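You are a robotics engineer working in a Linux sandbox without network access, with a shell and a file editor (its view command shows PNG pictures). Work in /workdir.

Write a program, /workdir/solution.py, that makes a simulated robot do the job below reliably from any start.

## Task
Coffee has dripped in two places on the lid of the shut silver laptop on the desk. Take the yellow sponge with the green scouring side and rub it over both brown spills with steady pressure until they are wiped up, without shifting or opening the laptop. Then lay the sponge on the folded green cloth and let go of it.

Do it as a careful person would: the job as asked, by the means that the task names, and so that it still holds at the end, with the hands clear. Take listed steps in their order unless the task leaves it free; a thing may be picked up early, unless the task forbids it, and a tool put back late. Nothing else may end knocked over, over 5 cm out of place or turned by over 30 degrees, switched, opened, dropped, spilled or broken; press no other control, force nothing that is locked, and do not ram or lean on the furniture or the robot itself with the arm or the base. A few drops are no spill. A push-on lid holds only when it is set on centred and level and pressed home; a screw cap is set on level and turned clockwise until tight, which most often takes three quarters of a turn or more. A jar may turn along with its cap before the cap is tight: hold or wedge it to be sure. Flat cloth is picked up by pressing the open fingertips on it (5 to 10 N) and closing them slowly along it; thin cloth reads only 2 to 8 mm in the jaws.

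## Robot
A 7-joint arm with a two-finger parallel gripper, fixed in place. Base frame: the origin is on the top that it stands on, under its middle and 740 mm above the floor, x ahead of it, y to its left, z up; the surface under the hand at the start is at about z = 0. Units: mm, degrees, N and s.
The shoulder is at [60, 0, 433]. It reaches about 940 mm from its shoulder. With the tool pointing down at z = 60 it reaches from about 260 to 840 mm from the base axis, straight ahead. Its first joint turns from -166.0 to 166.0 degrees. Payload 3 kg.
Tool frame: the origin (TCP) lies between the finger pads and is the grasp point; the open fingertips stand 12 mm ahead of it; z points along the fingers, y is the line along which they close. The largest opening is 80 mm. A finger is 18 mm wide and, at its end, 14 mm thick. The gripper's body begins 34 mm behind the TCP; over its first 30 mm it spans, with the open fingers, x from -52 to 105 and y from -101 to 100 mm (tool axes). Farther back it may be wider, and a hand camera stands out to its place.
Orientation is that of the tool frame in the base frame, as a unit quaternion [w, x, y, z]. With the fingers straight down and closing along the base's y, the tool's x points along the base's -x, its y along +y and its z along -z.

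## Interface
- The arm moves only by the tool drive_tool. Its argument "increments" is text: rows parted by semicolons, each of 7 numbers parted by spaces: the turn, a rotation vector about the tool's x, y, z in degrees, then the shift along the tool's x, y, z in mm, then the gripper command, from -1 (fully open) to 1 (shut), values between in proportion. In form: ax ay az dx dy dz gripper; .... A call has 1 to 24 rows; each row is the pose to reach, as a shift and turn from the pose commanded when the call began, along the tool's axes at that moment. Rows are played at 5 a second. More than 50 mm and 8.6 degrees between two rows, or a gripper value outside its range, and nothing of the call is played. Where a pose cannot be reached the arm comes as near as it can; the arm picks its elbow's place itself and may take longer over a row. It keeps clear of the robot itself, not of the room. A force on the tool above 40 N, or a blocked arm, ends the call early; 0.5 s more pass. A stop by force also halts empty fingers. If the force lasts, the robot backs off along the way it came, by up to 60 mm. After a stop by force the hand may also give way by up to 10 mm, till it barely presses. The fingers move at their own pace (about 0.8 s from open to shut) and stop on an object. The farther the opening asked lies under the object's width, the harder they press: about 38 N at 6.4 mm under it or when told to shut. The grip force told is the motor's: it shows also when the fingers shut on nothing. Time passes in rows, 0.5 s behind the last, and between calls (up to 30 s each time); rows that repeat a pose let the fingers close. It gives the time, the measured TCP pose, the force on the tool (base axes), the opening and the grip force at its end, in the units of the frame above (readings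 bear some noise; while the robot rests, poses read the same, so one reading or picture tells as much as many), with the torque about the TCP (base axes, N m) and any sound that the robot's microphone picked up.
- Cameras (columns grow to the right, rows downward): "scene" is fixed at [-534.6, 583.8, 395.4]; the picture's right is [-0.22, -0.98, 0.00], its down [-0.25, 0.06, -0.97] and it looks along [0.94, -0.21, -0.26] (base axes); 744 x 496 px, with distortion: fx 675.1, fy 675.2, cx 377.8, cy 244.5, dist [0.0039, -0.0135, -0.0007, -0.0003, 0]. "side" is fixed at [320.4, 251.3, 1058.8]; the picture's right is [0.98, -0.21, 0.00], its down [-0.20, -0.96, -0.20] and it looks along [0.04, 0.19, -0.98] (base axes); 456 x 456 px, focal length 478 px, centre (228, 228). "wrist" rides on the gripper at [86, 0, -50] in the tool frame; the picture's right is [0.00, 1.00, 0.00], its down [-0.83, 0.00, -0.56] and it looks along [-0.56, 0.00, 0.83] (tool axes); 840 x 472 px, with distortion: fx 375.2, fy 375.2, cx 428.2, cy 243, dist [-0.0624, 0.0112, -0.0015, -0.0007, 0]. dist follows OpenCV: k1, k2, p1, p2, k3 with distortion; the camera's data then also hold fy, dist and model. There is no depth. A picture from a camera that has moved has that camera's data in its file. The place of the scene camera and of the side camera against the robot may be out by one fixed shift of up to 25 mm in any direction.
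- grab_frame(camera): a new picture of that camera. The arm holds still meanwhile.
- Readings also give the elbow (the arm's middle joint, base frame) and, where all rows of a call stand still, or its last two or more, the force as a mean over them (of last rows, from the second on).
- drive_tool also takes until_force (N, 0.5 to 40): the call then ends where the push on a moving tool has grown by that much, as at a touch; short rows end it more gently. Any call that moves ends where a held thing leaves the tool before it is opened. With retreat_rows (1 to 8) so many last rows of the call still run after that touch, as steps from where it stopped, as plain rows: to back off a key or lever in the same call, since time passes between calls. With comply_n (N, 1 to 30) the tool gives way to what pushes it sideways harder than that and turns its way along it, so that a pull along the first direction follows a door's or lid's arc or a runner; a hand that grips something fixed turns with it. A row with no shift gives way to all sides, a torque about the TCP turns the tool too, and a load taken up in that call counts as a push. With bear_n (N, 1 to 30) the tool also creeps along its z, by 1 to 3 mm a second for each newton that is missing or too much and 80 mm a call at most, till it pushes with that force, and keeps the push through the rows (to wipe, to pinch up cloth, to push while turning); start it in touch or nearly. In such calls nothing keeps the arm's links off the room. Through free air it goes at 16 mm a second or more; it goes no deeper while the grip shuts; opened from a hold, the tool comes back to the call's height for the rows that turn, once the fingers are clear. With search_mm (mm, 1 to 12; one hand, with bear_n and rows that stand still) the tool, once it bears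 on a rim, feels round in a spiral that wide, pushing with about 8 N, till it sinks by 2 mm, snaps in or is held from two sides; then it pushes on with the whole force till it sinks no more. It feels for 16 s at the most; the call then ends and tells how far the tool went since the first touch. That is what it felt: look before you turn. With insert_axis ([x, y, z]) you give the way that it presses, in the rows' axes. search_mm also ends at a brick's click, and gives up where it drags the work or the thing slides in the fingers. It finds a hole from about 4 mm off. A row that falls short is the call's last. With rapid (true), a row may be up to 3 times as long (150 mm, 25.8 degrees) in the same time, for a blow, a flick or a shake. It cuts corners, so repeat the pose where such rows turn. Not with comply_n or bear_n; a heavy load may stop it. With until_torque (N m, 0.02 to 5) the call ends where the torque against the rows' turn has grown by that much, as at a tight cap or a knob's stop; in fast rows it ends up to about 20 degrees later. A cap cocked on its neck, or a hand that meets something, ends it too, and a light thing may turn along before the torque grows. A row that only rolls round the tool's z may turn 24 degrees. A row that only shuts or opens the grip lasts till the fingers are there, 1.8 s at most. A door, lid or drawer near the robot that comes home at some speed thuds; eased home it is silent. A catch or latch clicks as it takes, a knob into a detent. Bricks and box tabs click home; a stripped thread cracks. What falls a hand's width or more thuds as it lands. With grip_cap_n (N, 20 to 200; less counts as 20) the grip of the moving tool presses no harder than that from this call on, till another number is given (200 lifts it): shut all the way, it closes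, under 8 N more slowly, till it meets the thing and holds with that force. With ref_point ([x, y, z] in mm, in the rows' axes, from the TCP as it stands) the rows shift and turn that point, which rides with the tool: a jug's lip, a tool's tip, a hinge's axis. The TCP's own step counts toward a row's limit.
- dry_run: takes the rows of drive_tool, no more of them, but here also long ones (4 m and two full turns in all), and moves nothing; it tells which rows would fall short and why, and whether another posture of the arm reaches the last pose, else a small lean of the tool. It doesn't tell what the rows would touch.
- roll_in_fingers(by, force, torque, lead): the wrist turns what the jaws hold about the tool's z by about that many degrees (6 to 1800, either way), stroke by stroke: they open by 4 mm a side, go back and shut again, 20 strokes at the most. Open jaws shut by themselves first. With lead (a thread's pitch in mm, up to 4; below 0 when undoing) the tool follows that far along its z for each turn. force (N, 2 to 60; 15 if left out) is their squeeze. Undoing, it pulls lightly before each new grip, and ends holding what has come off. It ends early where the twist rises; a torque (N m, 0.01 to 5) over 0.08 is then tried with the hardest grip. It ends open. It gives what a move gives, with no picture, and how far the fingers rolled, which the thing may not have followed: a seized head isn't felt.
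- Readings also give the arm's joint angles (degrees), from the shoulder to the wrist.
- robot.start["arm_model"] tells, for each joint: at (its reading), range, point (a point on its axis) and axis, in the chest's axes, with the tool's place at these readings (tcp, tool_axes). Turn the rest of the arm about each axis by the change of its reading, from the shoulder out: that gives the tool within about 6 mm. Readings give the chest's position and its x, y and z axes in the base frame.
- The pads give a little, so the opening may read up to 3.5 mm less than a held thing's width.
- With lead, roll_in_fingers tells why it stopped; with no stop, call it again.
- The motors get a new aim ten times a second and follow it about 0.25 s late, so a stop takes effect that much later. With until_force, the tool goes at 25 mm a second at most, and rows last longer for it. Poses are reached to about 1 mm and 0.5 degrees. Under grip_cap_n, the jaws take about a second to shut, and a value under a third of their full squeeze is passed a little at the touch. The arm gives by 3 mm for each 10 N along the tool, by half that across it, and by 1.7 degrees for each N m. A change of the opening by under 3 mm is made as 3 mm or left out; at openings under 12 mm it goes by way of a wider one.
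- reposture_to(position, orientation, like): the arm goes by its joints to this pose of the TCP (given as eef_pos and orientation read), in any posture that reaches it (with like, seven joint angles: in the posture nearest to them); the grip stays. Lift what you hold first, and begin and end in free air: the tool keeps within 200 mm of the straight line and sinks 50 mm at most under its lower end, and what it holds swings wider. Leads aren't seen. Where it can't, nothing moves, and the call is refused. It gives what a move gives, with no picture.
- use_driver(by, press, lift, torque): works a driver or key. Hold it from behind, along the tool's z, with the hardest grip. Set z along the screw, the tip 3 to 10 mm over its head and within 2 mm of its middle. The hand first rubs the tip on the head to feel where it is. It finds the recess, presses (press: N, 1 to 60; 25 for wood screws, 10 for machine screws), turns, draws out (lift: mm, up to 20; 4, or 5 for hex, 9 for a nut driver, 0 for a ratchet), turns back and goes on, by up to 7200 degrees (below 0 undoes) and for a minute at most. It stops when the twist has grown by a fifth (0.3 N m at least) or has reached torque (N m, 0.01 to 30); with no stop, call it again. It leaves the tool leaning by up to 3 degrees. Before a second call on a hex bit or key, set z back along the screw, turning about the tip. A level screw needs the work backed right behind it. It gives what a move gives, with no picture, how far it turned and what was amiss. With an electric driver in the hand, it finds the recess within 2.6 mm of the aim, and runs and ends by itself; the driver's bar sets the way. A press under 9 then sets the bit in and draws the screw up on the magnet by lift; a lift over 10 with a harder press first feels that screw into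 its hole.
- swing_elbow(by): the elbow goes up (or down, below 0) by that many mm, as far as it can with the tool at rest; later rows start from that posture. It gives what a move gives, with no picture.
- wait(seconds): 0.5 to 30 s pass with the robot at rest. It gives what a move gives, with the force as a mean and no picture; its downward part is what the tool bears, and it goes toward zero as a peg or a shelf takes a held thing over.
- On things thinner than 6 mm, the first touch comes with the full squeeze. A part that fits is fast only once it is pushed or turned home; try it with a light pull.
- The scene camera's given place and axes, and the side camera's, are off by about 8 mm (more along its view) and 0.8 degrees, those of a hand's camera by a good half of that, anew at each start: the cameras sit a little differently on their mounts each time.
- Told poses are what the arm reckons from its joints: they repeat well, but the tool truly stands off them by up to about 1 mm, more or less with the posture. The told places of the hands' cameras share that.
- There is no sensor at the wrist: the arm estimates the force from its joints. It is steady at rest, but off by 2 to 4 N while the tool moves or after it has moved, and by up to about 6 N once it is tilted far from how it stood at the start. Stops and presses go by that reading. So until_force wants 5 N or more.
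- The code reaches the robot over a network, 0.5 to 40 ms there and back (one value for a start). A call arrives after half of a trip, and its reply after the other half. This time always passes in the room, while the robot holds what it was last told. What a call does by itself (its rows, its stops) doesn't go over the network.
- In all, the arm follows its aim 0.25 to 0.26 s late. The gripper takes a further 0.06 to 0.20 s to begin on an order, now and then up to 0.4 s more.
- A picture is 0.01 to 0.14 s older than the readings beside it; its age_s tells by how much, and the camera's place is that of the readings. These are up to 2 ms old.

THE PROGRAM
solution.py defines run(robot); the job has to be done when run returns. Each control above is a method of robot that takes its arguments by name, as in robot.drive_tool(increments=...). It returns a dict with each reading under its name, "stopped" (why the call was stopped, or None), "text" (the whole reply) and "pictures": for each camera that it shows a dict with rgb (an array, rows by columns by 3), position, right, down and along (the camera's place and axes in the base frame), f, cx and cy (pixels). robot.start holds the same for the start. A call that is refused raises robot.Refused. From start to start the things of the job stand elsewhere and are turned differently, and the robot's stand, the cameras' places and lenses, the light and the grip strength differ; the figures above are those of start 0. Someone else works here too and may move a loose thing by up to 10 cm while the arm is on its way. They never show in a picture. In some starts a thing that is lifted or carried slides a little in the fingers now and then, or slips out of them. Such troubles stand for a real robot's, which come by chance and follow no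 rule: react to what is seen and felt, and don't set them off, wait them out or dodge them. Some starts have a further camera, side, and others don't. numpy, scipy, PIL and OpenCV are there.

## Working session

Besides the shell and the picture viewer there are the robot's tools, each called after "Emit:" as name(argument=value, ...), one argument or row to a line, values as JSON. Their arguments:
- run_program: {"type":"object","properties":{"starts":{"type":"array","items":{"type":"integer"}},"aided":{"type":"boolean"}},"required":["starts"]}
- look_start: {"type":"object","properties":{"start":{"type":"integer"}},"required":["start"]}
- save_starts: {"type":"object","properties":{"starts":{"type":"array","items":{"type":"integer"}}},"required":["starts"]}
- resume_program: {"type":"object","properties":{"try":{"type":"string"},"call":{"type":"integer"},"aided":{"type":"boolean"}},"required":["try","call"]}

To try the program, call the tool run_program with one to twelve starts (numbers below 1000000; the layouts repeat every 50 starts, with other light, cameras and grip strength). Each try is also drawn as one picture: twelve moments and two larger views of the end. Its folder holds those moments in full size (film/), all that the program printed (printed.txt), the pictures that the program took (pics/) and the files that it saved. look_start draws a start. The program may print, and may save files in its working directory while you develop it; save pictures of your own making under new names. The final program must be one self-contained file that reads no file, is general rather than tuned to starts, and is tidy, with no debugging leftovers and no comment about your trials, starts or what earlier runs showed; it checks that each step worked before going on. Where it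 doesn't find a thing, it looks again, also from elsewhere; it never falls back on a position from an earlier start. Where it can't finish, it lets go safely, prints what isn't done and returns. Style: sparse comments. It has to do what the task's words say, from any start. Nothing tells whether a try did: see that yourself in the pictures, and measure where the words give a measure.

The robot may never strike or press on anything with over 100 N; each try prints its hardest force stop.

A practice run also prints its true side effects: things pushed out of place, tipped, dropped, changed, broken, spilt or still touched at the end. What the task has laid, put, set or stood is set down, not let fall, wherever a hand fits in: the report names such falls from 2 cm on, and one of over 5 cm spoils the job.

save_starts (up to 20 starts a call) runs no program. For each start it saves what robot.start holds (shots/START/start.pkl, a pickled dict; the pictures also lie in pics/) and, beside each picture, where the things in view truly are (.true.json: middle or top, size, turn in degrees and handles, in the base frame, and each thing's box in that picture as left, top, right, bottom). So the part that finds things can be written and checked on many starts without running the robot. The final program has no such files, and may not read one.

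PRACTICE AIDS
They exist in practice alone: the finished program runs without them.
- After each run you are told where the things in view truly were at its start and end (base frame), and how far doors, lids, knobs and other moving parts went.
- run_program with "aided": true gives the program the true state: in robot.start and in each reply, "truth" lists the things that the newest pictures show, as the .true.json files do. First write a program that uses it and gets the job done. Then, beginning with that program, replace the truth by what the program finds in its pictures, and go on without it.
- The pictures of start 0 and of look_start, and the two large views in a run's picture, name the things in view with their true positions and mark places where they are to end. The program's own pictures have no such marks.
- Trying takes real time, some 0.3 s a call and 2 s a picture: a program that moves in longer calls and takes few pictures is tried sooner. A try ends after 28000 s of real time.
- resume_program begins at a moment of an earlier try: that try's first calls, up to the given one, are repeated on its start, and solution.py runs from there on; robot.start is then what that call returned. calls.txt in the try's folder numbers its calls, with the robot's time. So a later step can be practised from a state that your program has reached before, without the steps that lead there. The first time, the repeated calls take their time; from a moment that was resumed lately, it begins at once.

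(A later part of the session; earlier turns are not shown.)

View /workdir/dev/m.png

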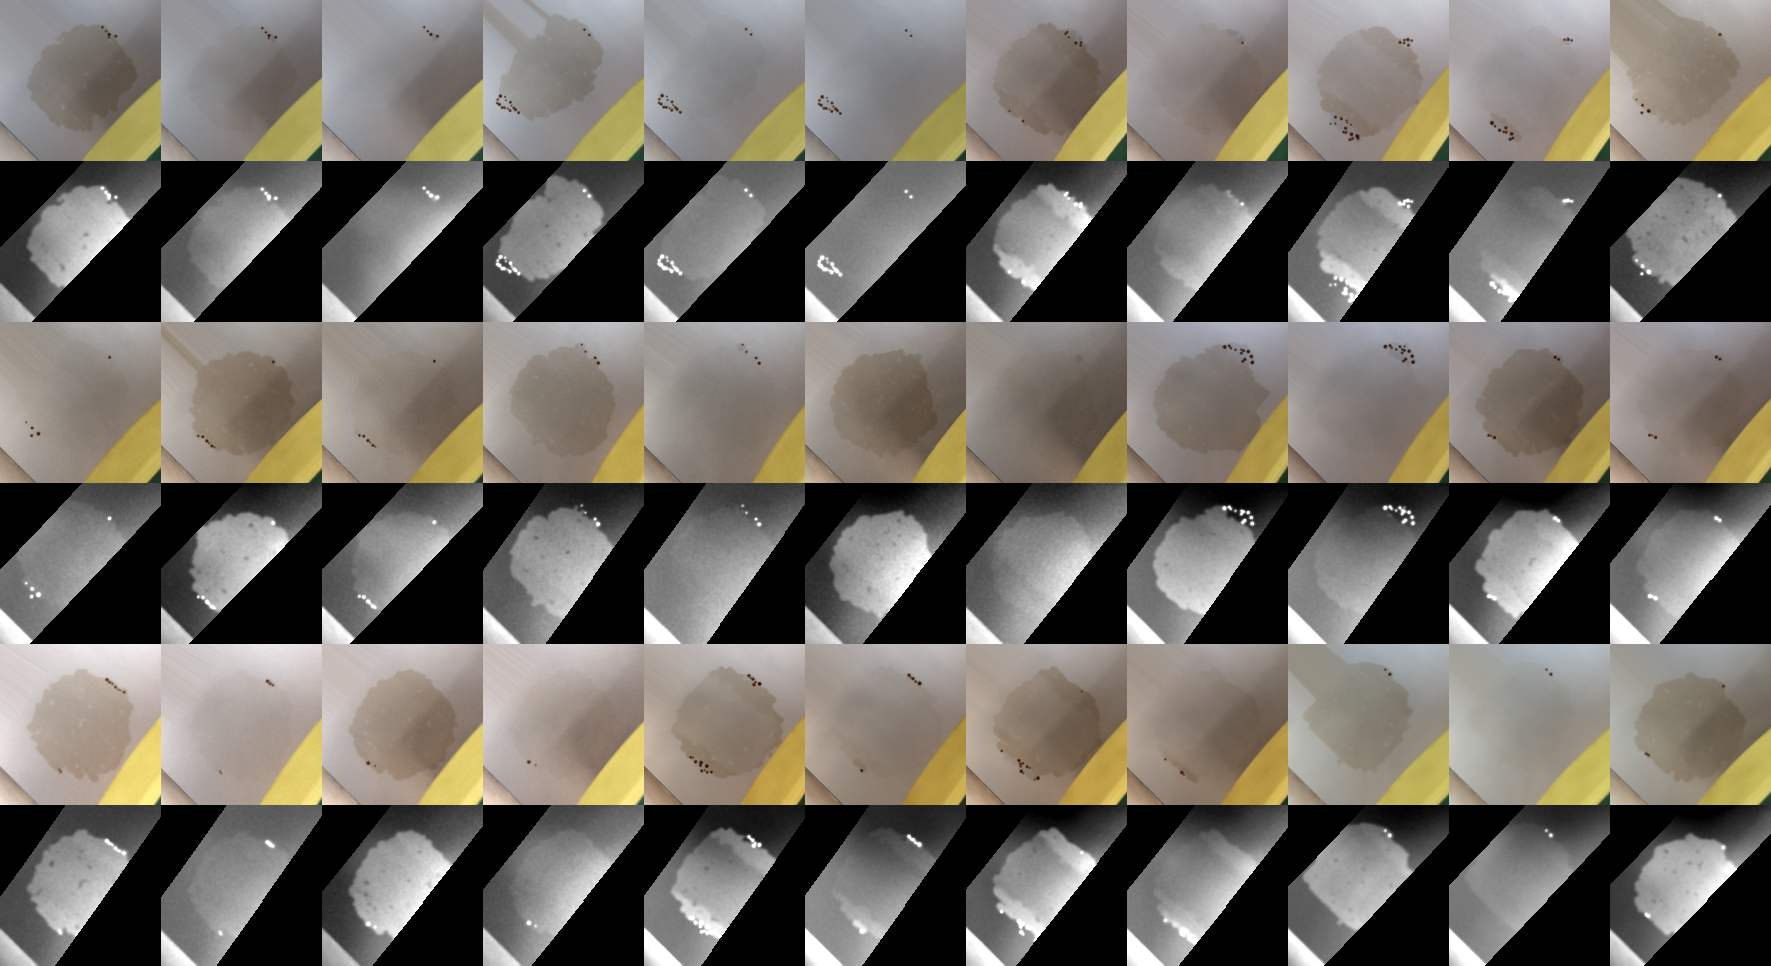

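```bash
cd /workdir/dev && cat p1.py
```

```text
"""Wipe the coffee off the shut laptop with the sponge, then lay the sponge on the cloth.

Lengths are in mm, angles in degrees and forces in N; places are in the base frame.
"""
import re
from contextlib import suppress
from dataclasses import dataclass, replace
from functools import cached_property
from itertools import product

import cv2
import numpy as np
from scipy import ndimage
from scipy.optimize import least_squares
from scipy.spatial.transform import Rotation

UP = np.array([0.0, 0.0, 1.0])

SPONGE = np.array([96.0, 66.0, 32.0])
SCOURER = 7.0
CLOTH = np.array([158.0, 158.0, 19.0])
LAPTOP = np.array([344.0, 240.0, 28.0])
LID_Z = LAPTOP[2]

SHOULDER = np.array([60.0, 0.0, 433.0])


# ---------------------------------------------------------------- geometry

def heading(angle):
    return np.array([np.cos(np.radians(angle)), np.sin(np.radians(angle)), 0.0])


def angle_of(vector):
    return float(np.degrees(np.arctan2(vector[1], vector[0])))


def bearing(point):
    return angle_of(point[:2] - SHOULDER[:2])


def radius(point):
    return float(np.linalg.norm(point[:2] - SHOULDER[:2]))


def span(a, b):
    return float(np.linalg.norm(a[:2] - b[:2]))


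def at_height(point, z):
    return np.array([point[0], point[1], z], float)


def wrap(angle, period=360.0):
    return (angle + period / 2) % period - period / 2


def turn(axis, angle):
    return Rotation.from_rotvec(np.asarray(axis, float) * angle, degrees=True).as_matrix()


def outline(length, width, rounding=0.0):
    """Points round a rectangle with rounded corners, as (n, 3) at z = 0."""
    return np.array([[sx * (length / 2 - rounding), sy * (width / 2 - rounding), 0]
                     + rounding * heading(90 * k + a)
                     for k, (sx, sy) in enumerate(((1, 1), (-1, 1), (-1, -1), (1, -1)))
                     for a in (0, 45, 90)])


@dataclass
class Box:
    """A thing's middle, its size along its own axes, and those axes as columns."""
    centre: np.ndarray
    size: np.ndarray
    axes: np.ndarray
    score: float = 0.0

    @property
    def yaw(self):
        return angle_of(self.axes[:, 0])

    def points(self, local):
        return self.centre + local @ self.axes.T

    def gap(self, points):
        """Level distance of each point from the footprint, negative inside."""
        over = np.abs((np.atleast_2d(points) - self.centre) @ self.axes)[:, :2] - self.size[:2] / 2
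        return np.linalg.norm(np.maximum(over, 0), axis=1) + np.minimum(over.max(axis=1), 0)


def climb(score, start, steps, halvings):
    """Maximise score by a pattern search; return the best arguments and their score."""
    best, steps = np.array(start, float), np.array(steps, float)
    top = score(best)
    for _ in range(halvings):
        for _ in range(12):
            before = top
            for step in np.concatenate([np.diag(steps), -np.diag(steps)]):
                if step.any() and (value := score(best + step)) > top:
                    best, top = best + step, value
            if top == before:
                break
        steps /= 2
    return best, top


# ---------------------------------------------------------------- pictures

class View:
    """A picture with its camera; mount is a correction (shift, turn) in the camera's axes."""

    def __init__(self, picture, mount=np.zeros(6), hidden=()):
        self.picture, self.hidden = picture, hidden
        self.rgb = np.ascontiguousarray(picture["rgb"], np.uint8)
        told = np.array([picture[k] for k in ("right", "down", "along")], float)
        self.origin = np.array(picture["position"], float) + mount[:3] @ told
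        self.axes = turn(mount[3:], 1.0) @ told
        self.lens = np.array([[picture["f"], 0, picture["cx"]],
                              [0, picture.get("fy", picture["f"]), picture["cy"]], [0, 0, 1]], float)
        self.dist = np.array(picture.get("dist", np.zeros(5)), float)

    def project(self, points):
        local = (points - self.origin) @ self.axes.T
        x, y = np.moveaxis(local[..., :2] / np.maximum(local[..., 2:], 1.0), -1, 0)
        r2 = np.minimum(x * x + y * y, 2.5)
        k1, k2, p1, p2, k3 = self.dist
        gain = 1 + r2 * (k1 + r2 * (k2 + r2 * k3))
        bent = np.stack([x * gain + 2 * p1 * x * y + p2 * (r2 + 2 * x * x),
                         y * gain + 2 * p2 * x * y + p1 * (r2 + 2 * y * y)], axis=-1)
        return np.clip(bent * np.diag(self.lens)[:2] + self.lens[:2, 2], -4000, 4000)

    def locate(self, pixel, z):
        """Where a pixel's ray meets the level z, or None if it runs too flat."""
        flat = cv2.undistortPoints(np.array(pixel, float).reshape(1, 1, 2), self.lens, self.dist)
        ray = np.append(flat.ravel(), 1.0) @ self.axes
        return self.origin + ray * (z - self.origin[2]) / ray[2] if ray[2] < -0.1 else None

    def plan(self, centre, half, pitch=1.0):
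        """The level through centre seen from above: colours, validity and each cell's place."""
        ticks = np.arange(-half, half + pitch / 2, pitch)
        places = centre + np.stack([*np.meshgrid(ticks, ticks), np.zeros((len(ticks),) * 2)], axis=-1)
        pixels = self.project(places).astype(np.float32)
        colours = cv2.remap(self.rgb, pixels, None, cv2.INTER_LINEAR, borderMode=cv2.BORDER_REPLICATE)
        return colours, cv2.remap(self.clear, pixels, None, cv2.INTER_NEAREST) > 0, places

    @cached_property
    def clear(self):
        """1 where neither the fingers nor a held thing can be in the way."""
        mask = np.ones(self.rgb.shape[:2], np.uint8)
        for points in self.hidden:
            cv2.fillConvexPoly(mask, cv2.convexHull(self.project(points).astype(np.int32)), 0)
        return mask

    @cached_property
    def classes(self):
        """Maps from -1 to 1 of how green and how yellow each pixel is, the colour cast removed."""
        logs = np.log(cv2.GaussianBlur(self.rgb.astype(np.float32), (0, 0), 0.8) + 8)
        over_red, over_blue = logs[..., 1] - logs[..., 0], logs[..., 1] - logs[..., 2]
        grey = (np.abs(over_red) < 0.22) & (np.abs(over_blue) < 0.3) & (logs[..., 1] > 4.3)
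        if grey.sum() > 1000:
            over_red = over_red - np.median(over_red[grey])
            over_blue = over_blue - np.median(over_blue[grey])
        green = np.minimum(over_red - 0.14, over_blue - 0.04) / 0.08
        yellow = np.minimum.reduce([over_blue - 0.3, over_red + 0.33 * over_blue, 0.17 - over_red]) / 0.06
        return {name: np.clip(value, -1, 1).astype(np.float32) * self.clear
                for name, value in (("green", green), ("yellow", yellow))}

    def blobs(self, mask, z, least, most):
        """Middles of the mask's patches that lie in reach and cover least to most mm2."""
        mask = cv2.morphologyEx(mask.astype(np.uint8), cv2.MORPH_OPEN, np.ones((2, 2), np.uint8))
        _, _, stats, middles = cv2.connectedComponentsWithStats(mask)
        found = []
        for pixels, middle in zip(stats[1:, cv2.CC_STAT_AREA], middles[1:]):
            place = self.locate(middle, z) if pixels >= 20 else None
            if place is not None and 150 < radius(place) < 1100:
                area = pixels * (np.linalg.norm(place - self.origin) / self.lens[0, 0]) ** 2
                if least < area < most:
                    found.append((area, place))
        return [place for _, place in sorted(found, key=lambda item: -item[0])[:5]]


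# ---------------------------------------------------------------- sponge and cloth

def slab(size, rounding, low, high):
    rim = outline(size[0], size[1], rounding)
    return np.concatenate([rim + low * UP, rim + high * UP])


SPLIT = SPONGE[2] / 2 - SCOURER
SPONGE_FOAM = slab(SPONGE - 1, 8, -SPONGE[2] / 2 + 1, SPLIT)
SPONGE_PAD = slab(SPONGE - 1, 8, SPLIT, SPONGE[2] / 2 - 1)
CLOTH_BODY = slab(CLOTH, 6, -CLOTH[2] / 2, CLOTH[2] / 2)
RESTS = ((np.eye(3), SPONGE[2]), (turn([1, 0, 0], 180), SPONGE[2]), (turn([1, 0, 0], 90), SPONGE[1]))


def paint(view, layers):
    """For (points, map) layers from back to front: the sum of each map over what shows of it,
    and the number of those pixels."""
    hulls = [cv2.convexHull((view.project(points) * 8).astype(np.int32)) for points, _ in layers]
    corners = np.concatenate(hulls).reshape(-1, 2) // 8
    limit = view.rgb.shape[1::-1]
    (left, top), (right, bottom) = np.clip([corners.min(axis=0), corners.max(axis=0) + 2], 0, limit)
    if right <= left or bottom <= top:
        return np.zeros(len(layers)), np.zeros(len(layers))
    labels = np.zeros((bottom - top, right - left), np.uint8)
    for k, hull in enumerate(hulls):
        cv2.fillConvexPoly(labels, hull - np.int32([8 * left, 8 * top]), k + 1, shift=3)
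    masks = [cv2.compare(labels, k + 1, cv2.CMP_EQ) & view.clear[top:bottom, left:right]
             for k in range(len(layers))]
    counts = np.array([cv2.countNonZero(mask) for mask in masks], float)
    means = [cv2.mean(values[top:bottom, left:right], mask)[0] for (_, values), mask in zip(layers, masks)]
    return counts * means, counts


def green_beside(view, points):
    """The green map with nothing to be gained where these points show."""
    inside = np.zeros(view.rgb.shape[:2], np.uint8)
    cv2.fillConvexPoly(inside, cv2.convexHull(view.project(points).astype(np.int32)), 1)
    return np.where(inside, np.minimum(view.classes["green"], 0), view.classes["green"])


def sponge_match(view, box, green):
    """Sums and pixel counts for the yellow and the green part of a sponge at this pose."""
    layers = [(box.points(SPONGE_FOAM), view.classes["yellow"]), (box.points(SPONGE_PAD), green)]
    order = 1 if (view.origin - box.centre) @ box.axes[:, 2] > SPLIT else -1
    sums, counts = paint(view, layers[::order])
    return sums[::order], counts[::order]


def fit_sponge(view, box, green, step, halvings):
    """Refine a sponge's place and yaw."""
    def moved(change):
        return replace(box, centre=box.centre + at_height(change, 0), axes=turn(UP, change[2]) @ box.axes)

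    change, score = climb(lambda c: sponge_match(view, moved(c), green)[0] @ [2, 1], np.zeros(3), [step] * 3, halvings)
    return replace(moved(change), score=score)


def is_sponge(view, box):
    sums, counts = sponge_match(view, box, view.classes["green"])
    return counts.min() > 0.015 * counts.sum() > 2 and (sums > 0.25 * counts).all() and sums.sum() > 0.6 * counts.sum()


def find_sponge(view, lid, cloth=None, near=None):
    """The sponge on the desk, the lid or the cloth, lying on either face or standing on its side."""
    green = view.classes["green"] if cloth is None else green_beside(view, cloth.points(CLOTH_BODY))
    labels, _ = ndimage.label(view.classes["yellow"] > 0)
    touching = np.unique(labels[ndimage.binary_dilation(view.classes["green"] > 0, iterations=4)])
    seeds = view.blobs(np.isin(labels, touching[touching > 0]), 25, 60, 11000) + view.blobs(green > 0, 35, 600, 11000)
    seeds = [s for k, s in enumerate(seeds) if all(span(s, other) > 25 for other in seeds[:k])]
    supports = [thing for thing in (lid, cloth) if thing is not None]

    def level_at(point):
        return max((thing.size[2] for thing in supports if thing.gap(point)[0] < 0), default=0.0)

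    rough = [] if near is None else [fit_sponge(view, near, green, 4, 2)]
    for seed, (rest, height) in product(seeds, RESTS):
        for level in {0.0, *(thing.size[2] for thing in supports if thing.gap(seed)[0] < 60)}:
            middle = view.locate(view.project(seed), level + height / 2)
            fits = [fit_sponge(view, Box(middle, SPONGE, turn(UP, yaw) @ rest), green, 20, 2)
                    for yaw in range(0, 180 if height == SPONGE[2] else 360, 60)]
            rough += [box for box in fits if level_at(box.centre) == level]
    rough.sort(key=lambda box: -box.score)
    fine = [fit_sponge(view, box, green, 4, 4) for box in rough[:8]]
    return max((box for box in fine if is_sponge(view, box)), key=lambda box: box.score, default=None)


def find_cloth(view, sponge=None, near=None):
    green = view.classes["green"].copy()
    if sponge is not None:
        hull = cv2.convexHull(view.project(sponge.points(slab(SPONGE + 6, 0, -18, 18))).astype(np.int32))
        cv2.fillConvexPoly(green, hull, 0.0)

    def posed(pose):
        return Box(at_height(pose, CLOTH[2] / 2), CLOTH, turn(UP, pose[2]))

    def match(pose):
        return paint(view, [(posed(pose).points(CLOTH_BODY), green)])

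    def score(pose):
        return match(pose)[0][0]

    starts = [(*seed[:2], yaw) for seed in view.blobs(green > 0, CLOTH[2], 2000, 40000) for yaw in (0, 30, 60)]
    if near is not None:
        starts.append((*near.centre[:2], near.yaw))
    fits = [climb(score, start, [16, 16, 10], 5) for start in starts]
    if not fits:
        return None
    pose, total = max(fits, key=lambda fit: fit[1])
    return replace(posed(pose), score=total) if total > 0.6 * match(pose)[1][0] > 100 else None


# ---------------------------------------------------------------- laptop and spills

def redness(colours):
    logs = np.log(colours.astype(np.float32) + 8)
    return logs[..., 0] - logs[..., 1]


def find_spills(view, centre, half):
    """Middles of the dark brown puddles that lie on a plain, pale ground, the likeliest first."""
    colours, valid, places = view.plan(at_height(centre, LID_Z + 1), half)
    colours = cv2.GaussianBlur(colours, (0, 0), 0.8)
    ground = cv2.medianBlur(colours, 91)
    red = redness(colours) - redness(ground)
    light = np.log(colours[..., 1] + 8.0) - np.log(ground[..., 1] + 8.0)
    mask = ndimage.binary_fill_holes(ndimage.binary_closing((light < -0.5) & (red > 0.08), iterations=2))
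    labels, _ = ndimage.label(mask)
    found = []
    for k, cut in enumerate(ndimage.find_objects(labels), 1):
        cut = tuple(slice(max(part.start - 16, 0), part.stop + 16) for part in cut)
        blob = labels[cut] == k
        if not 150 < blob.sum() < 4000:
            continue
        away = ndimage.distance_transform_edt(~blob)
        ring = (away > 5) & (away < 14)
        strength = np.percentile(red[cut][blob], 80)
        plain = np.abs(light[cut][ring]) < 0.3
        if (valid[cut][away < 4].all() and strength > 0.25 and plain.mean() > 0.9
                and np.median(redness(colours[cut])[ring]) < 0.3):
            found.append((strength * blob.sum(), places[cut][blob].mean(axis=0)))
    return [place for _, place in sorted(found, key=lambda item: -item[0])]


def calibrate(sightings, spills):
    """The wrist camera's mount and the spills' places from (picture, spill index, pixel) sightings."""
    def places(values):
        return [at_height(xy, LID_Z + 1) for xy in values[6:].reshape(-1, 2)]

    def misfit(values):
        points = places(values)
        seen = [View(picture, values[:6]).project(points[k]) - pixel for picture, k, pixel in sightings]
        return np.concatenate([*seen, values[:6] / [5, 5, 8, 0.5, 0.5, 0.5]])

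    start = np.concatenate([np.zeros(6), *[spill[:2] for spill in spills]])
    result = least_squares(misfit, start, loss="soft_l1", f_scale=2.0)
    return result.x[:6], places(result.x), float(np.abs(result.fun[:-6]).max())


def find_lid(views, spills, pitch=2.0):
    """The laptop as the rectangle round the spills whose sides run along the most edges."""
    middle = at_height(np.mean(spills, axis=0), LID_Z)
    half, angles = 400, np.radians(np.arange(0, 180, 5))
    edges = np.zeros((len(angles), int(2 * half / pitch) + 1, int(2 * half / pitch) + 1), np.float32)
    seen = np.zeros(edges.shape[1:], np.float32)
    for view in views:
        colours, valid, _ = view.plan(middle, half, pitch)
        logs = cv2.GaussianBlur(np.log(colours.astype(np.float32) + 8), (0, 0), 0.7)
        dx, dy = (cv2.Sobel(logs, cv2.CV_32F, *order) / 8 for order in ((1, 0), (0, 1)))
        valid = ndimage.binary_erosion(valid, iterations=2)
        seen += valid
        for k, a in enumerate(angles):
            across = np.abs(dx * np.cos(a) + dy * np.sin(a)).max(axis=2)
            along = np.abs(dy * np.cos(a) - dx * np.sin(a)).max(axis=2)
            edges[k] += valid * np.sqrt(np.clip(across - 2 * along, 0, 0.08))
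    edges /= seen + 0.5
    ticks = np.linspace(-0.48, 0.48, 40)[:, None]

    def scores(centres, yaw):
        axes = turn(UP, yaw)[:2, :2].T
        total = 0.0
        for k in (0, 1):
            side = ticks * LAPTOP[1 - k] * axes[1 - k]
            offsets = np.concatenate([side + sign * LAPTOP[k] / 2 * axes[k] for sign in (-1, 1)])
            cells = ((centres[:, None] + offsets - middle[:2] + half) / pitch).astype(np.float32)
            layer = edges[round((yaw + 90 * k) / 5) % len(angles)]
            total = total + cv2.remap(layer, cells, None, cv2.INTER_LINEAR).mean(axis=1)
        return total

    candidates = []
    for yaw in np.arange(0, 180, 1.5):
        axes = turn(UP, yaw)[:2, :2].T
        local = np.array(spills)[:, :2] @ axes.T
        low, high = local.max(axis=0) - LAPTOP[:2] / 2 + 10, local.min(axis=0) + LAPTOP[:2] / 2 - 10
        if (high > low).all():
            centres = np.mgrid[low[0]:high[0]:3, low[1]:high[1]:3].reshape(2, -1).T @ axes
            values = scores(centres, yaw)
            candidates.append((values.max(), (*centres[values.argmax()], yaw)))
    fits = [climb(lambda p: scores(p[None, :2], p[2])[0], start, [2, 2, 0.6], 3)
            for _, start in sorted(candidates, reverse=True)[:5]]
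    pose, score = max(fits, key=lambda fit: fit[1], default=(None, 0))
    return Box(at_height(pose, LID_Z / 2), LAPTOP, turn(UP, pose[2]), score) if score > 0.22 else None
```

```bash
cd /workdir/dev && cat p1b.py p2.py
```

```text
def find_residue(view, lid):
    """Places of what is left on the lid: drops, and film that is tanner than its surroundings."""
    colours, valid, places = view.plan(at_height(lid.centre, LID_Z), 210)
    valid &= lid.gap(places.reshape(-1, 3)).reshape(valid.shape) < -10
    logs = np.log(cv2.GaussianBlur(colours.astype(np.float32), (0, 0), 0.7) + 8)
    tan = logs[..., 0] - logs[..., 2]
    nearest = ndimage.distance_transform_edt(~valid, return_distances=False, return_indices=True)
    levels = np.clip(128 + 200 * tan[tuple(nearest)], 0, 255).astype(np.uint8)
    excess = tan - (cv2.medianBlur(levels, 101) - 128.0) / 200
    film = ndimage.binary_opening(valid & (cv2.GaussianBlur(excess, (0, 0), 1.5) > 0.06), iterations=3)
    return places[film | ndimage.binary_opening(valid & (excess > 0.3), np.ones((2, 2)))]


# ---------------------------------------------------------------- arm

OPEN = 80.0
FINGERTIP = 12.0
GUARD = 12.0
FAR = 560.0


class Unfinished(Exception):
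    """A step can't be done."""


class Slipped(Exception):
    """The sponge is no longer held as it should be."""


def polar(angle, distance, z):
    return at_height(SHOULDER + distance * heading(angle), z)


def hand_axes(point, roll, lean=0.0):
    """Tool axes at point: fingers down, leaning outward; at roll 0 the camera is on the robot's side."""
    x = heading(bearing(point) + 180 + roll)
    return turn(heading(bearing(point) - 90), lean) @ np.column_stack([x, np.cross(x, UP), -UP])


def rolls_along(point, yaw):
    """The rolls that put the tool's x along yaw, the handiest first."""
    roll = wrap(yaw - bearing(point), 180)
    rolls = [r for r in (roll, roll - 180, roll + 180) if -110 < r < 200]
    return sorted(rolls, key=lambda r: abs(r - (-25 if radius(point) > FAR else 35)))


def lean_to_reach(point):
    return float(np.interp(radius(point), [765, 800, 825], [0, 10, 20]))


def plain_posture(point, roll, lean):
    """Joint angles that keep the whole arm in one upright plane."""
    upper, fore = 326.6, 392.8
    sin, cos = np.sin(np.radians(lean)), np.cos(np.radians(lean))
    out = radius(point) - 207 * sin - 88 * cos
    rise = point[2] - SHOULDER[2] + 207 * cos - 88 * sin
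    bend = np.arccos(np.clip((out ** 2 + rise ** 2 - upper ** 2 - fore ** 2) / (2 * upper * fore), -1, 1))
    pitch = np.arctan2(out, rise) - np.arctan2(fore * np.sin(bend), upper + fore * np.cos(bend))
    shoulder, elbow = np.degrees(pitch) - 14.63, np.degrees(bend) + 26.76
    return [float(q) for q in (bearing(point), shoulder, 0, elbow, 0, 180 - shoulder - elbow - lean, -roll)]


class Arm:
    def __init__(self, robot):
        self.robot, self.state = robot, robot.start
        self.opening, self.holding = OPEN, False

    @property
    def position(self):
        return np.array(self.state["eef_pos"], float)

    @property
    def axes(self):
        return Rotation.from_quat(np.roll(self.state["orientation"], -1)).as_matrix()

    @property
    def attitude(self):
        """The tool's roll and lean as hand_axes takes them."""
        angle, axes = bearing(self.position), self.axes
        lean = np.degrees(np.arctan2(axes[:, 2] @ heading(angle), -axes[2, 2]))
        x = turn(heading(angle - 90), -lean) @ axes[:, 0]
        return wrap(angle_of(x) - angle - 225) + 45, lean

    @property
    def gripping(self):
        return self.state["grasp_force"] > 1.5

    def rows(self, poses):
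        here, axes, grip = self.position, self.axes, 1 - 2 * self.opening / OPEN
        rows = [(*Rotation.from_matrix(axes.T @ aim).as_rotvec(degrees=True), *(point - here) @ axes, grip)
                for point, aim in poses]
        return ";".join(" ".join(f"{value:.3f}" for value in row) for row in rows)

    def accept(self, state):
        self.state = state
        if self.holding and not self.gripping:
            self.holding = False
            raise Slipped

    def reaches(self, poses):
        return "would fall short" not in self.robot.dry_run(increments=self.rows(poses))

    def drive(self, poses, **options):
        """Play the poses; False if something is in the way."""
        for _ in range(len(poses) + 3):
            if not poses:
                return True
            self.accept(self.robot.drive_tool(increments=self.rows(poses[:24]), **options))
            stop = self.state["stopped"]
            # The soft sponge can read as lost for a moment although it is still gripped.
            wobble = stop and re.search(r"row (\d+): the held thing left", stop)
            if stop and not wobble:
                return False
            poses = poses[int(wobble[1]) - 1 if wobble else 24:]
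        return False

    def push(self):
        """The upward force on the tool at rest."""
        self.accept(self.robot.wait(seconds=0.5))
        return self.state["ft_force"][2]

    def shift(self, offset, step=30.0, **options):
        count = int(np.ceil(np.linalg.norm(offset) / step))
        return self.drive([(self.position + offset * share, self.axes)
                           for share in [*np.linspace(0, 1, count + 1)[1:], 1]], **options)

    def rise(self, z):
        return self.position[2] > z - 2 or self.shift((z - self.position[2]) * UP)

    def travel(self, point, roll, lean=0.0, **options):
        """Swing round the base to a pose."""
        start = np.array([bearing(self.position), radius(self.position), self.position[2], *self.attitude])
        change = np.array([bearing(point), radius(point), point[2], roll, lean]) - start
        length = np.linalg.norm([np.radians(change[0]) * max(start[1], radius(point)), *change[1:3]])
        count = int(max(length / 30, (abs(change[0] + change[3]) + abs(change[4])) / 7)) + 1
        stations = [start + change * share for share in [*np.linspace(0, 1, count + 1)[1:], 1]]
        return self.drive([(polar(*s[:3]), hand_axes(polar(*s[:3]), *s[3:])) for s in stations], **options)

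    def go(self, point, roll, lean=0.0, **options):
        """Travel through free air, and untwist the arm if there is room for it."""
        if not self.travel(point, roll, lean, **options):
            raise Unfinished(f"the arm was stopped: {self.state['stopped']}")
        joints = self.state["joint angles"]
        if max(abs(joints[2]), abs(joints[4])) > 25 and point[2] >= 120 and radius(point) <= FAR:
            orientation = np.roll(Rotation.from_matrix(hand_axes(point, roll, lean)).as_quat(), 1)
            with suppress(self.robot.Refused):
                self.accept(self.robot.reposture_to(position=point.tolist(), orientation=orientation.tolist(),
                                                    like=plain_posture(point, roll, lean)))

    def set_opening(self, opening):
        self.holding, self.opening = False, opening
        self.drive([(self.position, self.axes)] * 3)

    def obstructions(self):
        """Point sets round the fingers and the held sponge."""
        half = self.state["width"] / 2
        parts = [np.array([[x, side * (half + y), z] for x in (-14, 16)
                           for y, z in ((-7, 16), (22, 16), (-7, -40), (45, -40))]) for side in (-1, 1)]
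        if self.holding:
            parts.append(slab([102, 76], 0, -10, 29))
        return [self.position + part @ self.axes.T for part in parts]
```

```bash
cd /workdir/dev && cat p3.py dbg.py build.py res.py crop.py; ls /workdir/runs
```

```text
# ---------------------------------------------------------------- job

SQUEEZED = 46.0
GRASP_Z = 26.0
SQUASH = 6.0
CARRY_Z = 88.0
FINGERS = np.array([[x, y, 0] for x in (-10, 0, 10) for y in (-54, -38, 38, 54)], float)
# Sideways start and end of each rub across a spill, and the length of its strokes.
RUBS = ((55, -15, 12), (-50, 20, 22), (50, -20, 22), (-25, 25, 22))
EXTRA_RUBS = 5


@dataclass
class Spill:
    place: np.ndarray
    rubs: int = 0
    gone: bool = False


class Job:
    def __init__(self, robot):
        self.robot, self.arm = robot, Arm(robot)
        self.mount = np.zeros(6)
        self.sponge = self.cloth = self.lid = self.taken_from = None
        self.spills, self.laid = [], False
        views = [View(picture) for picture in robot.start["pictures"].values()]
        greens = [place for view in views for place in view.blobs(view.classes["green"] > 0, 20, 600, 40000)]
        self.facing = np.median([bearing(place) for place in greens or [self.arm.position]]) - 8

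    # ------------------------------------------------------------ looking

    def look(self):
        picture = self.robot.grab_frame(camera="wrist")["pictures"]["wrist"]
        return View(picture, self.mount, self.arm.obstructions())

    def draw_back(self):
        """Lift the hand and bring it in from the far part of the desk without turning it."""
        arm = self.arm
        arm.rise(CARRY_Z)
        if radius(arm.position) > FAR:
            arm.go(polar(bearing(arm.position), 500, max(arm.position[2], 125)), arm.attitude[0])

    def overviews(self):
        """Pictures from high above the desk, each from another place."""
        self.draw_back()
        for swing, distance in ((0, 330), (20, 450), (-20, 330), (0, 520), (45, 330)):
            self.arm.go(polar(self.facing + swing, distance, 320), 0)
            yield self.look()

    def views_round(self, middle):
        views = []
        for roll, z, offset in ((-25, 170, 20), (40, 240, 50), (95, 170, 20)):
            point = middle + offset * hand_axes(middle, roll)[:, 0]
            self.arm.go(polar(bearing(point), np.clip(radius(point), 330, 500), z), roll)
            views.append(self.look())
        return views

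    def survey(self):
        """Find the spills and sight them from several sides, which also fixes the lid and the camera's mount."""
        for overview in self.overviews():
            spills = find_spills(overview, 1.25 * self.arm.position, 380)[:2]
            if len(spills) < 2:
                continue
            middle = np.mean(spills, axis=0)
            views = [overview, *self.views_round(middle)]
            sightings = [(view.picture, k, view.project(seen)) for view in views
                         for seen in find_spills(view, middle, 200)
                         for k, spill in enumerate(spills) if span(seen, spill) < 30]
            if min(sum(index == k for _, index, _ in sightings) for k in (0, 1)) < 3:
                continue
            mount, spills, misfit = calibrate(sightings, spills)
            views = [View(view.picture, mount, view.hidden) for view in views]
            if misfit < 4 and (lid := find_lid(views, spills)):
                self.mount, self.lid, self.spills = mount, lid, [Spill(place) for place in spills]
                self.spot_sponge(views[0])
                return
        raise Unfinished("the laptop with its two spills was not found")

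    def follow_laptop(self):
        """Measure the lid anew and carry the spills' places along with it."""
        lid = find_lid([next(self.overviews()), *self.views_round(self.lid.centre)], [self.lid.centre])
        if lid is None:
            raise Unfinished("the laptop was not found again")
        change = turn(UP, wrap(lid.yaw - self.lid.yaw, 180))
        for spill in self.spills:
            spill.place = lid.centre + change @ (spill.place - self.lid.centre)
        self.lid = lid

    def spot_sponge(self, view):
        self.cloth = find_cloth(view, near=self.cloth) or self.cloth
        self.sponge = find_sponge(view, self.lid, self.cloth, self.sponge)
        if self.sponge:
            self.cloth = find_cloth(view, self.sponge, self.cloth) or self.cloth
        return self.sponge

    def in_hand(self):
        """Whether the wrist camera shows the sponge between the fingers."""
        view = View(self.look().picture, self.mount)
        patch = self.arm.position + slab([60, 30], 0, -5, 5) @ self.arm.axes.T
        sums, counts = paint(view, [(patch, np.maximum(view.classes["green"], view.classes["yellow"]))])
        return sums[0] > 0

    # ------------------------------------------------------------ picking up

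    def hover(self, point, roll, lean=0.0):
        """Come over a place and feel the way down to it; False if something is in the way."""
        arm = self.arm
        if span(arm.position, point) > 40 or abs(arm.attitude[0] - roll) > 20:
            self.draw_back()
            z = 250 if radius(point) > FAR else 160
            arm.go(polar(bearing(point), np.clip(radius(point), 330, FAR), z), roll)
            arm.go(polar(bearing(point), np.clip(radius(point), 330, 740), z), roll, until_force=GUARD)
        return arm.travel(point, roll, lean, until_force=GUARD)

    def pick_up(self):
        for _ in range(10):
            if not self.sponge and not any(map(self.spot_sponge, self.overviews())):
                raise Unfinished("the sponge was not found")
            if self.arm.opening < OPEN:
                self.arm.set_opening(OPEN)
            expected = self.sponge.centre
            self.hover(polar(bearing(expected), np.clip(radius(expected), 320, 740), 160),
                       rolls_along(expected, self.sponge.yaw)[0])
            if self.spot_sponge(self.look()) and span(self.sponge.centre, expected) < 40 and self.grasp():
                return
        raise Unfinished("the sponge could not be picked up")

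    def grasp(self):
        """Take the sponge across its width, or else make room for that."""
        arm, sponge = self.arm, self.sponge
        point = sponge.centre + (GRASP_Z - SPONGE[2] / 2) * UP
        outward = heading(bearing(point))
        rolls = [roll for roll in rolls_along(point, sponge.yaw)
                 if all(arm.reaches([(point + spare * outward, hand_axes(point, roll))]) for spare in (-8, 8))]
        if not rolls:
            return self.drag(outward * (30 if radius(point) < FAR else -50))
        fingers = point + FINGERS @ hand_axes(point, rolls[0]).T
        for thing in filter(None, (self.lid, self.cloth)):
            gaps = thing.gap(fingers)
            if gaps.min() < 3 and thing.gap(point)[0] > 0:
                return self.drag(heading(angle_of(point - fingers[gaps.argmin()])) * (15 - gaps.min()))
        if not self.hover(point + 50 * UP, rolls[0]):
            return self.drag(-50 * outward)
        close = self.spot_sponge(self.look())
        if not close or np.linalg.norm(close.centre - sponge.centre) > 6 or abs(wrap(close.yaw - sponge.yaw, 180)) > 8:
            return False
        point, roll = at_height(close.centre, point[2]), rolls[0] + wrap(close.yaw - sponge.yaw, 180)
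        self.sponge, self.taken_from = None, (point, roll)
        if arm.travel(point + 30 * UP, roll) and arm.travel(point, roll, until_force=7):
            arm.set_opening(SQUEEZED)
            arm.holding = arm.gripping
        if not arm.holding:
            self.sponge = close
            arm.set_opening(OPEN)
        arm.rise(CARRY_Z)
        if arm.holding and not self.in_hand():
            raise Slipped
        return arm.holding

    def drag(self, offset):
        """Slide the sponge with the fingertips on its top."""
        arm, sponge = self.arm, self.sponge
        point = sponge.centre - 12 * heading(angle_of(offset)) + (SPONGE[2] / 2 + FINGERTIP) * UP
        lean = lean_to_reach(point)
        arm.set_opening(20)
        for roll in rolls_along(point, angle_of(offset) + 90):
            if arm.reaches([(point, hand_axes(point, roll, lean))]) and self.hover(point + 10 * UP, roll, lean):
                arm.shift(-15 * UP, step=2, until_force=6)
                arm.shift(offset, step=5, until_force=GUARD)
                self.sponge = replace(sponge, centre=sponge.centre + offset)
                break
        arm.rise(CARRY_Z + 30)
        return False

    def put_back(self):
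        """Set down whatever is still between the fingers where it was taken from."""
        arm = self.arm
        arm.holding = False
        if arm.opening < OPEN and self.taken_from and (arm.gripping or self.in_hand()):
            point, roll = self.taken_from
            self.hover(point + 30 * UP, roll)
            arm.shift(-30 * UP, step=3, until_force=6)
        arm.set_opening(OPEN)
        arm.rise(CARRY_Z + 30)

    # ------------------------------------------------------------ wiping

    def view_of(self, place, z):
        """A picture of a place on the lid, taken past the held sponge."""
        self.arm.go(polar(bearing(place), radius(place) + 72, z), 0, -10)
        return self.look()

    def confirm(self, spill):
        seen = [place for place in find_spills(self.view_of(spill.place, 140), spill.place, 100)
                if span(place, spill.place) < 10]
        if not seen:
            self.follow_laptop()

    def residue(self, spill):
        outward = heading(bearing(spill.place))
        left = np.concatenate([find_residue(self.view_of(spill.place + offset * outward, 200), self.lid)
                               for offset in (-25, 25)])
        return left[np.linalg.norm(left - spill.place, axis=1) < 110]

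    def press_on_lid(self):
        """Lower the sponge till it is squashed by a few millimetres; it then pushes like a spring."""
        arm = self.arm
        z = LID_Z + GRASP_Z - SQUASH
        arm.shift((z + 22 - arm.position[2]) * UP, step=8)
        free = arm.push()
        arm.shift(-22 * UP, step=4, until_force=7)
        for _ in range(12):
            if arm.push() - free > 2.5:
                return
            if arm.position[2] < LID_Z + FINGERTIP + 6:
                break
            arm.shift(-1.5 * UP)
        raise Slipped

    def rub(self, start, end, stroke):
        """Scrub to and fro along the sponge's length while moving from start to end."""
        arm = self.arm
        axes = hand_axes((start + end) / 2, 0)
        path = np.linspace(start, end, 24) + np.outer(np.resize([0, -stroke, 0, stroke], 24), axes[:, 0])
        for _ in range(6):
            if arm.reaches([(at_height(point + 8 * axes[:, 0], LID_Z + FINGERTIP), axes) for point in path]):
                break
            path -= 8 * axes[:, 0]
        L("outward", span(path[0], start))
        arm.go(at_height(path[0], CARRY_Z), wrap(bearing((start + end) / 2) - bearing(path[0])))
        self.press_on_lid()
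        arm.drive([(at_height(point, arm.position[2]), axes) for point in path[1:]])
        arm.rise(CARRY_Z)

    def wipe(self, spill):
        if spill.rubs == 0:
            self.confirm(spill)
        across = heading(bearing(spill.place) + 90)
        across *= np.sign(across @ (spill.place - self.lid.centre)) or 1
        while spill.rubs < len(RUBS):
            start, end, stroke = RUBS[spill.rubs]
            self.rub(spill.place + start * across, spill.place + end * across, stroke)
            spill.rubs += 1
        while len(left := self.residue(spill)):
            L("left", len(left), left.mean(axis=0) - spill.place)
            if spill.rubs >= len(RUBS) + EXTRA_RUBS:
                return
            spill.rubs += 1
            mark = max(left, key=lambda point: np.sum(np.linalg.norm(left - point, axis=1) < 25))
            inward = heading(angle_of(spill.place - mark))
            self.rub(mark + 5 * inward, mark + 30 * inward, 18)
        spill.gone = True

    # ------------------------------------------------------------ laying down

    def come_to_cloth(self):
        """Bring the sponge over the cloth, with the hand's camera on the side away from the laptop."""
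        arm = self.arm
        for _ in range(5):
            self.cloth = self.cloth or next(filter(None, map(find_cloth, self.overviews())), None)
            if self.cloth is None:
                break
            centre = self.cloth.centre
            roll = -90 if bearing(centre) > bearing(self.lid.centre) else 90
            if radius(arm.position) < FAR:
                arm.go(polar(bearing(centre), 480, 125), roll)
            arm.go(polar(bearing(centre), min(radius(centre) - 110, 750), 125), roll, until_force=GUARD)
            self.cloth = find_cloth(self.look(), near=self.cloth)
            if self.cloth is None or span(self.cloth.centre, centre) > 30:
                continue
            centre, lean = self.cloth.centre, lean_to_reach(self.cloth.centre)
            sin, cos = np.sin(np.radians(lean)), np.cos(np.radians(lean))
            z = CLOTH[2] + max(GRASP_Z * cos + SPONGE[1] / 2 * sin - 4, FINGERTIP * cos + 54 * sin + 3)
            arm.go(polar(bearing(centre), min(radius(centre) - 25 * sin, 825), z + 30), roll, lean, until_force=GUARD)
            self.cloth = find_cloth(self.look(), near=self.cloth)
            if self.cloth and span(self.cloth.centre, centre) < 25:
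                return
        raise Unfinished("the cloth was not found")

    def lay_down(self):
        arm = self.arm
        self.come_to_cloth()
        arm.shift(-30 * UP, step=2.5, until_force=5)
        point, roll = arm.position, arm.attitude[0]
        arm.set_opening(OPEN)
        arm.shift(55 * UP, step=10)
        arm.go(polar(bearing(point), min(radius(point) - 90, 740), 170), roll)
        self.sponge = None
        self.laid = self.spot_sponge(self.look()) and self.cloth.gap(self.sponge.centre)[0] < -20

    def do(self):
        self.survey()
        for _ in range(8):
            try:
                self.pick_up()
                for spill in sorted(self.spills, key=lambda spill: span(spill.place, self.arm.position)):
                    if not spill.gone:
                        self.wipe(spill)
                self.lay_down()
            except Slipped:
                self.put_back()
            if self.laid:
                return
        raise Unfinished("the sponge would not stay in the fingers or on the cloth")


def run(robot):
    job = Job(robot)
    try:
        job.do()
    except (Unfinished, robot.Refused) as trouble:
        print(f"Stopped: {trouble}.")
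        with suppress(Unfinished, robot.Refused):
            job.put_back()
    with suppress(Unfinished, robot.Refused):
        job.draw_back()
        job.arm.rise(200)
    if not job.spills or not all(spill.gone for spill in job.spills):
        print("Not done: the lid was not seen to be clean.")
    if not job.laid:
        print("Not done: the sponge is not on the cloth.")


import json as _json, sys as _sys, pickle as _pickle
np.set_printoptions(precision=1, suppress=True, linewidth=220)
_log = open("log.txt", "w")
def L(*a):
    print(*a, file=_log); _log.flush()
def _b(b):
    return None if b is None else "%s yaw %.1f up %.2f" % (b.centre, b.yaw, b.axes[2, 2])
_accept = Arm.accept
def _acc(self, s):
    f = _sys._getframe(1); names = []
    while f and f.f_code.co_name != "run":
        if not f.f_code.co_name.startswith(("<", "_", "drive")): names.append(f.f_code.co_name)
        f = f.f_back
    L("  t=%.1f" % s["clock"], "/".join(names[::-1]), s["eef_pos"], "F", s["ft_force"], "w", s["width"], s["grasp_force"], "q", np.round(s["joint angles"]).astype(int), s["stopped"] or "", s.get("sound", "") or "")
    if s["stopped"] or "heard" in s["text"] or "sound" in s["text"]: L("    TEXT", s["text"][:500].replace("\n", " | "))
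    return _accept(self, s)
Arm.accept = _acc
_look = Job.look
_n = [0]
def _lk(self):
    v = _look(self); _n[0] += 1
    L("LOOK", _n[0], _sys._getframe(1).f_code.co_name, "sponge", _b(self.sponge), "cloth", _b(self.cloth))
    _pickle.dump(dict(who=_sys._getframe(1).f_code.co_name, mount=self.mount, hidden=v.hidden, p=self.arm.position, R=self.arm.axes, holding=self.arm.holding, spills=[(x.place, x.rubs) for x in self.spills],
                      **{k: (None if getattr(self, k) is None else (getattr(self, k).centre, getattr(self, k).size, getattr(self, k).axes)) for k in ("sponge", "cloth", "lid")}), open("look%02d.pkl" % _n[0], "wb"))
    return v
Job.look = _lk
def _trace(cls, name):
    fn = getattr(cls, name)
    def _w(self, *a, **k):
        L(">>", name, *[x for x in a if isinstance(x, (np.ndarray, int, float))])
        try:
            r = fn(self, *a, **k)
        except Exception as e:
            L("<<", name, "RAISED", type(e).__name__, e); raise
        L("<<", name, r if isinstance(r, (bool, np.bool_, float)) else "", "sponge", _b(self.sponge), "cloth", _b(self.cloth))
        return r
    setattr(cls, name, _w)
for _name in ("survey", "spot_sponge", "grasp", "drag", "rub", "lay_down", "put_back", "follow_laptop", "in_hand", "press_on_lid"):
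    _trace(Job, _name)
import sys
s=''.join(open('/workdir/dev/'+f).read() for f in ['p1.py','p1b.py','p2.py','p3.py']+(['dbg.py'] if 'dbg' in sys.argv else [])+[a for a in sys.argv[1:] if a.endswith('.py')])
open('/workdir/solution.py','w').write(s); compile(s,'s','exec'); print(len(s.splitlines()),'lines')
import sys,glob,json,pickle,time
exec(open('/workdir/dev/p1.py').read()+open('/workdir/dev/p1b.py').read())
def pic(f):
    p=json.load(open(f[:-4]+'.json')); p['rgb']=cv2.imread(f)[:,:,::-1].copy(); return p
def looks(d):
    P=sorted(glob.glob(d+'/pics/*wrist.png'))[1:]; K=sorted(glob.glob(d+'/look*.pkl'))
    for f,k in zip(P,K):
        m=pickle.load(open(k,'rb')); m['f']=f
        for n in ('sponge','cloth','lid'): m[n]=m[n] and Box(*m[n])
        yield m
def view(m): return View(pic(m['f']),m['mount'],m['hidden'])
def dirs(run): return sorted(glob.glob('/workdir/runs/%s_*'%run),key=lambda d:int(d.split('start')[1]))
import sys,glob,cv2,numpy as np,pickle
run=sys.argv[1]; rows=[]
for d in sorted(glob.glob('/workdir/runs/%s_*'%run),key=lambda d:int(d.split('start')[1])):
    P=sorted(glob.glob(d+'/pics/*wrist.png'))[1:]; K=sorted(glob.glob(d+'/look*.pkl'))
    ims=[]
    for f,k in zip(P,K):
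        m=pickle.load(open(k,'rb'))
        if m['who']=='view_of' and m['p'][2]>170:
            im=cv2.resize(cv2.imread(f)[:170,250:600],None,fx=0.62,fy=0.62,interpolation=cv2.INTER_AREA); ims.append(im)
    if not ims: continue
    lab=d.split('start')[1]+' '+''.join(l.split()[1] for l in open(d+'/log.txt') if l.startswith('RES'))
    cv2.putText(ims[0],lab,(2,14),0,0.5,(0,0,255),1)
    N=int(sys.argv[2]); ims=(ims+[ims[0]*0]*N)[:N]; rows.append(np.hstack(ims))
if N<=4:
    if len(rows)%2: rows.append(rows[0]*0)
    rows=[np.hstack([rows[k],rows[k][:,:12]*0,rows[k+1]]) for k in range(0,len(rows),2)]
cv2.imwrite('/workdir/dev/m.png',np.vstack(rows))
003_start0
004_start0
005_start0
006_start0
007_start1
007_start11
007_start12
007_start14
007_start16
007_start18
007_start2
007_start22
007_start36
007_start5
007_start6
007_start9
008_start0
009_start1
009_start10
009_start11
009_start12
009_start2
009_start3
009_start4
009_start5
009_start6
009_start7
009_start8
009_start9
010_start0
010_start1
010_start10
010_start11
010_start13
010_start15
010_start18
010_start3
010_start4
010_start5
010_start8
010_start9
```

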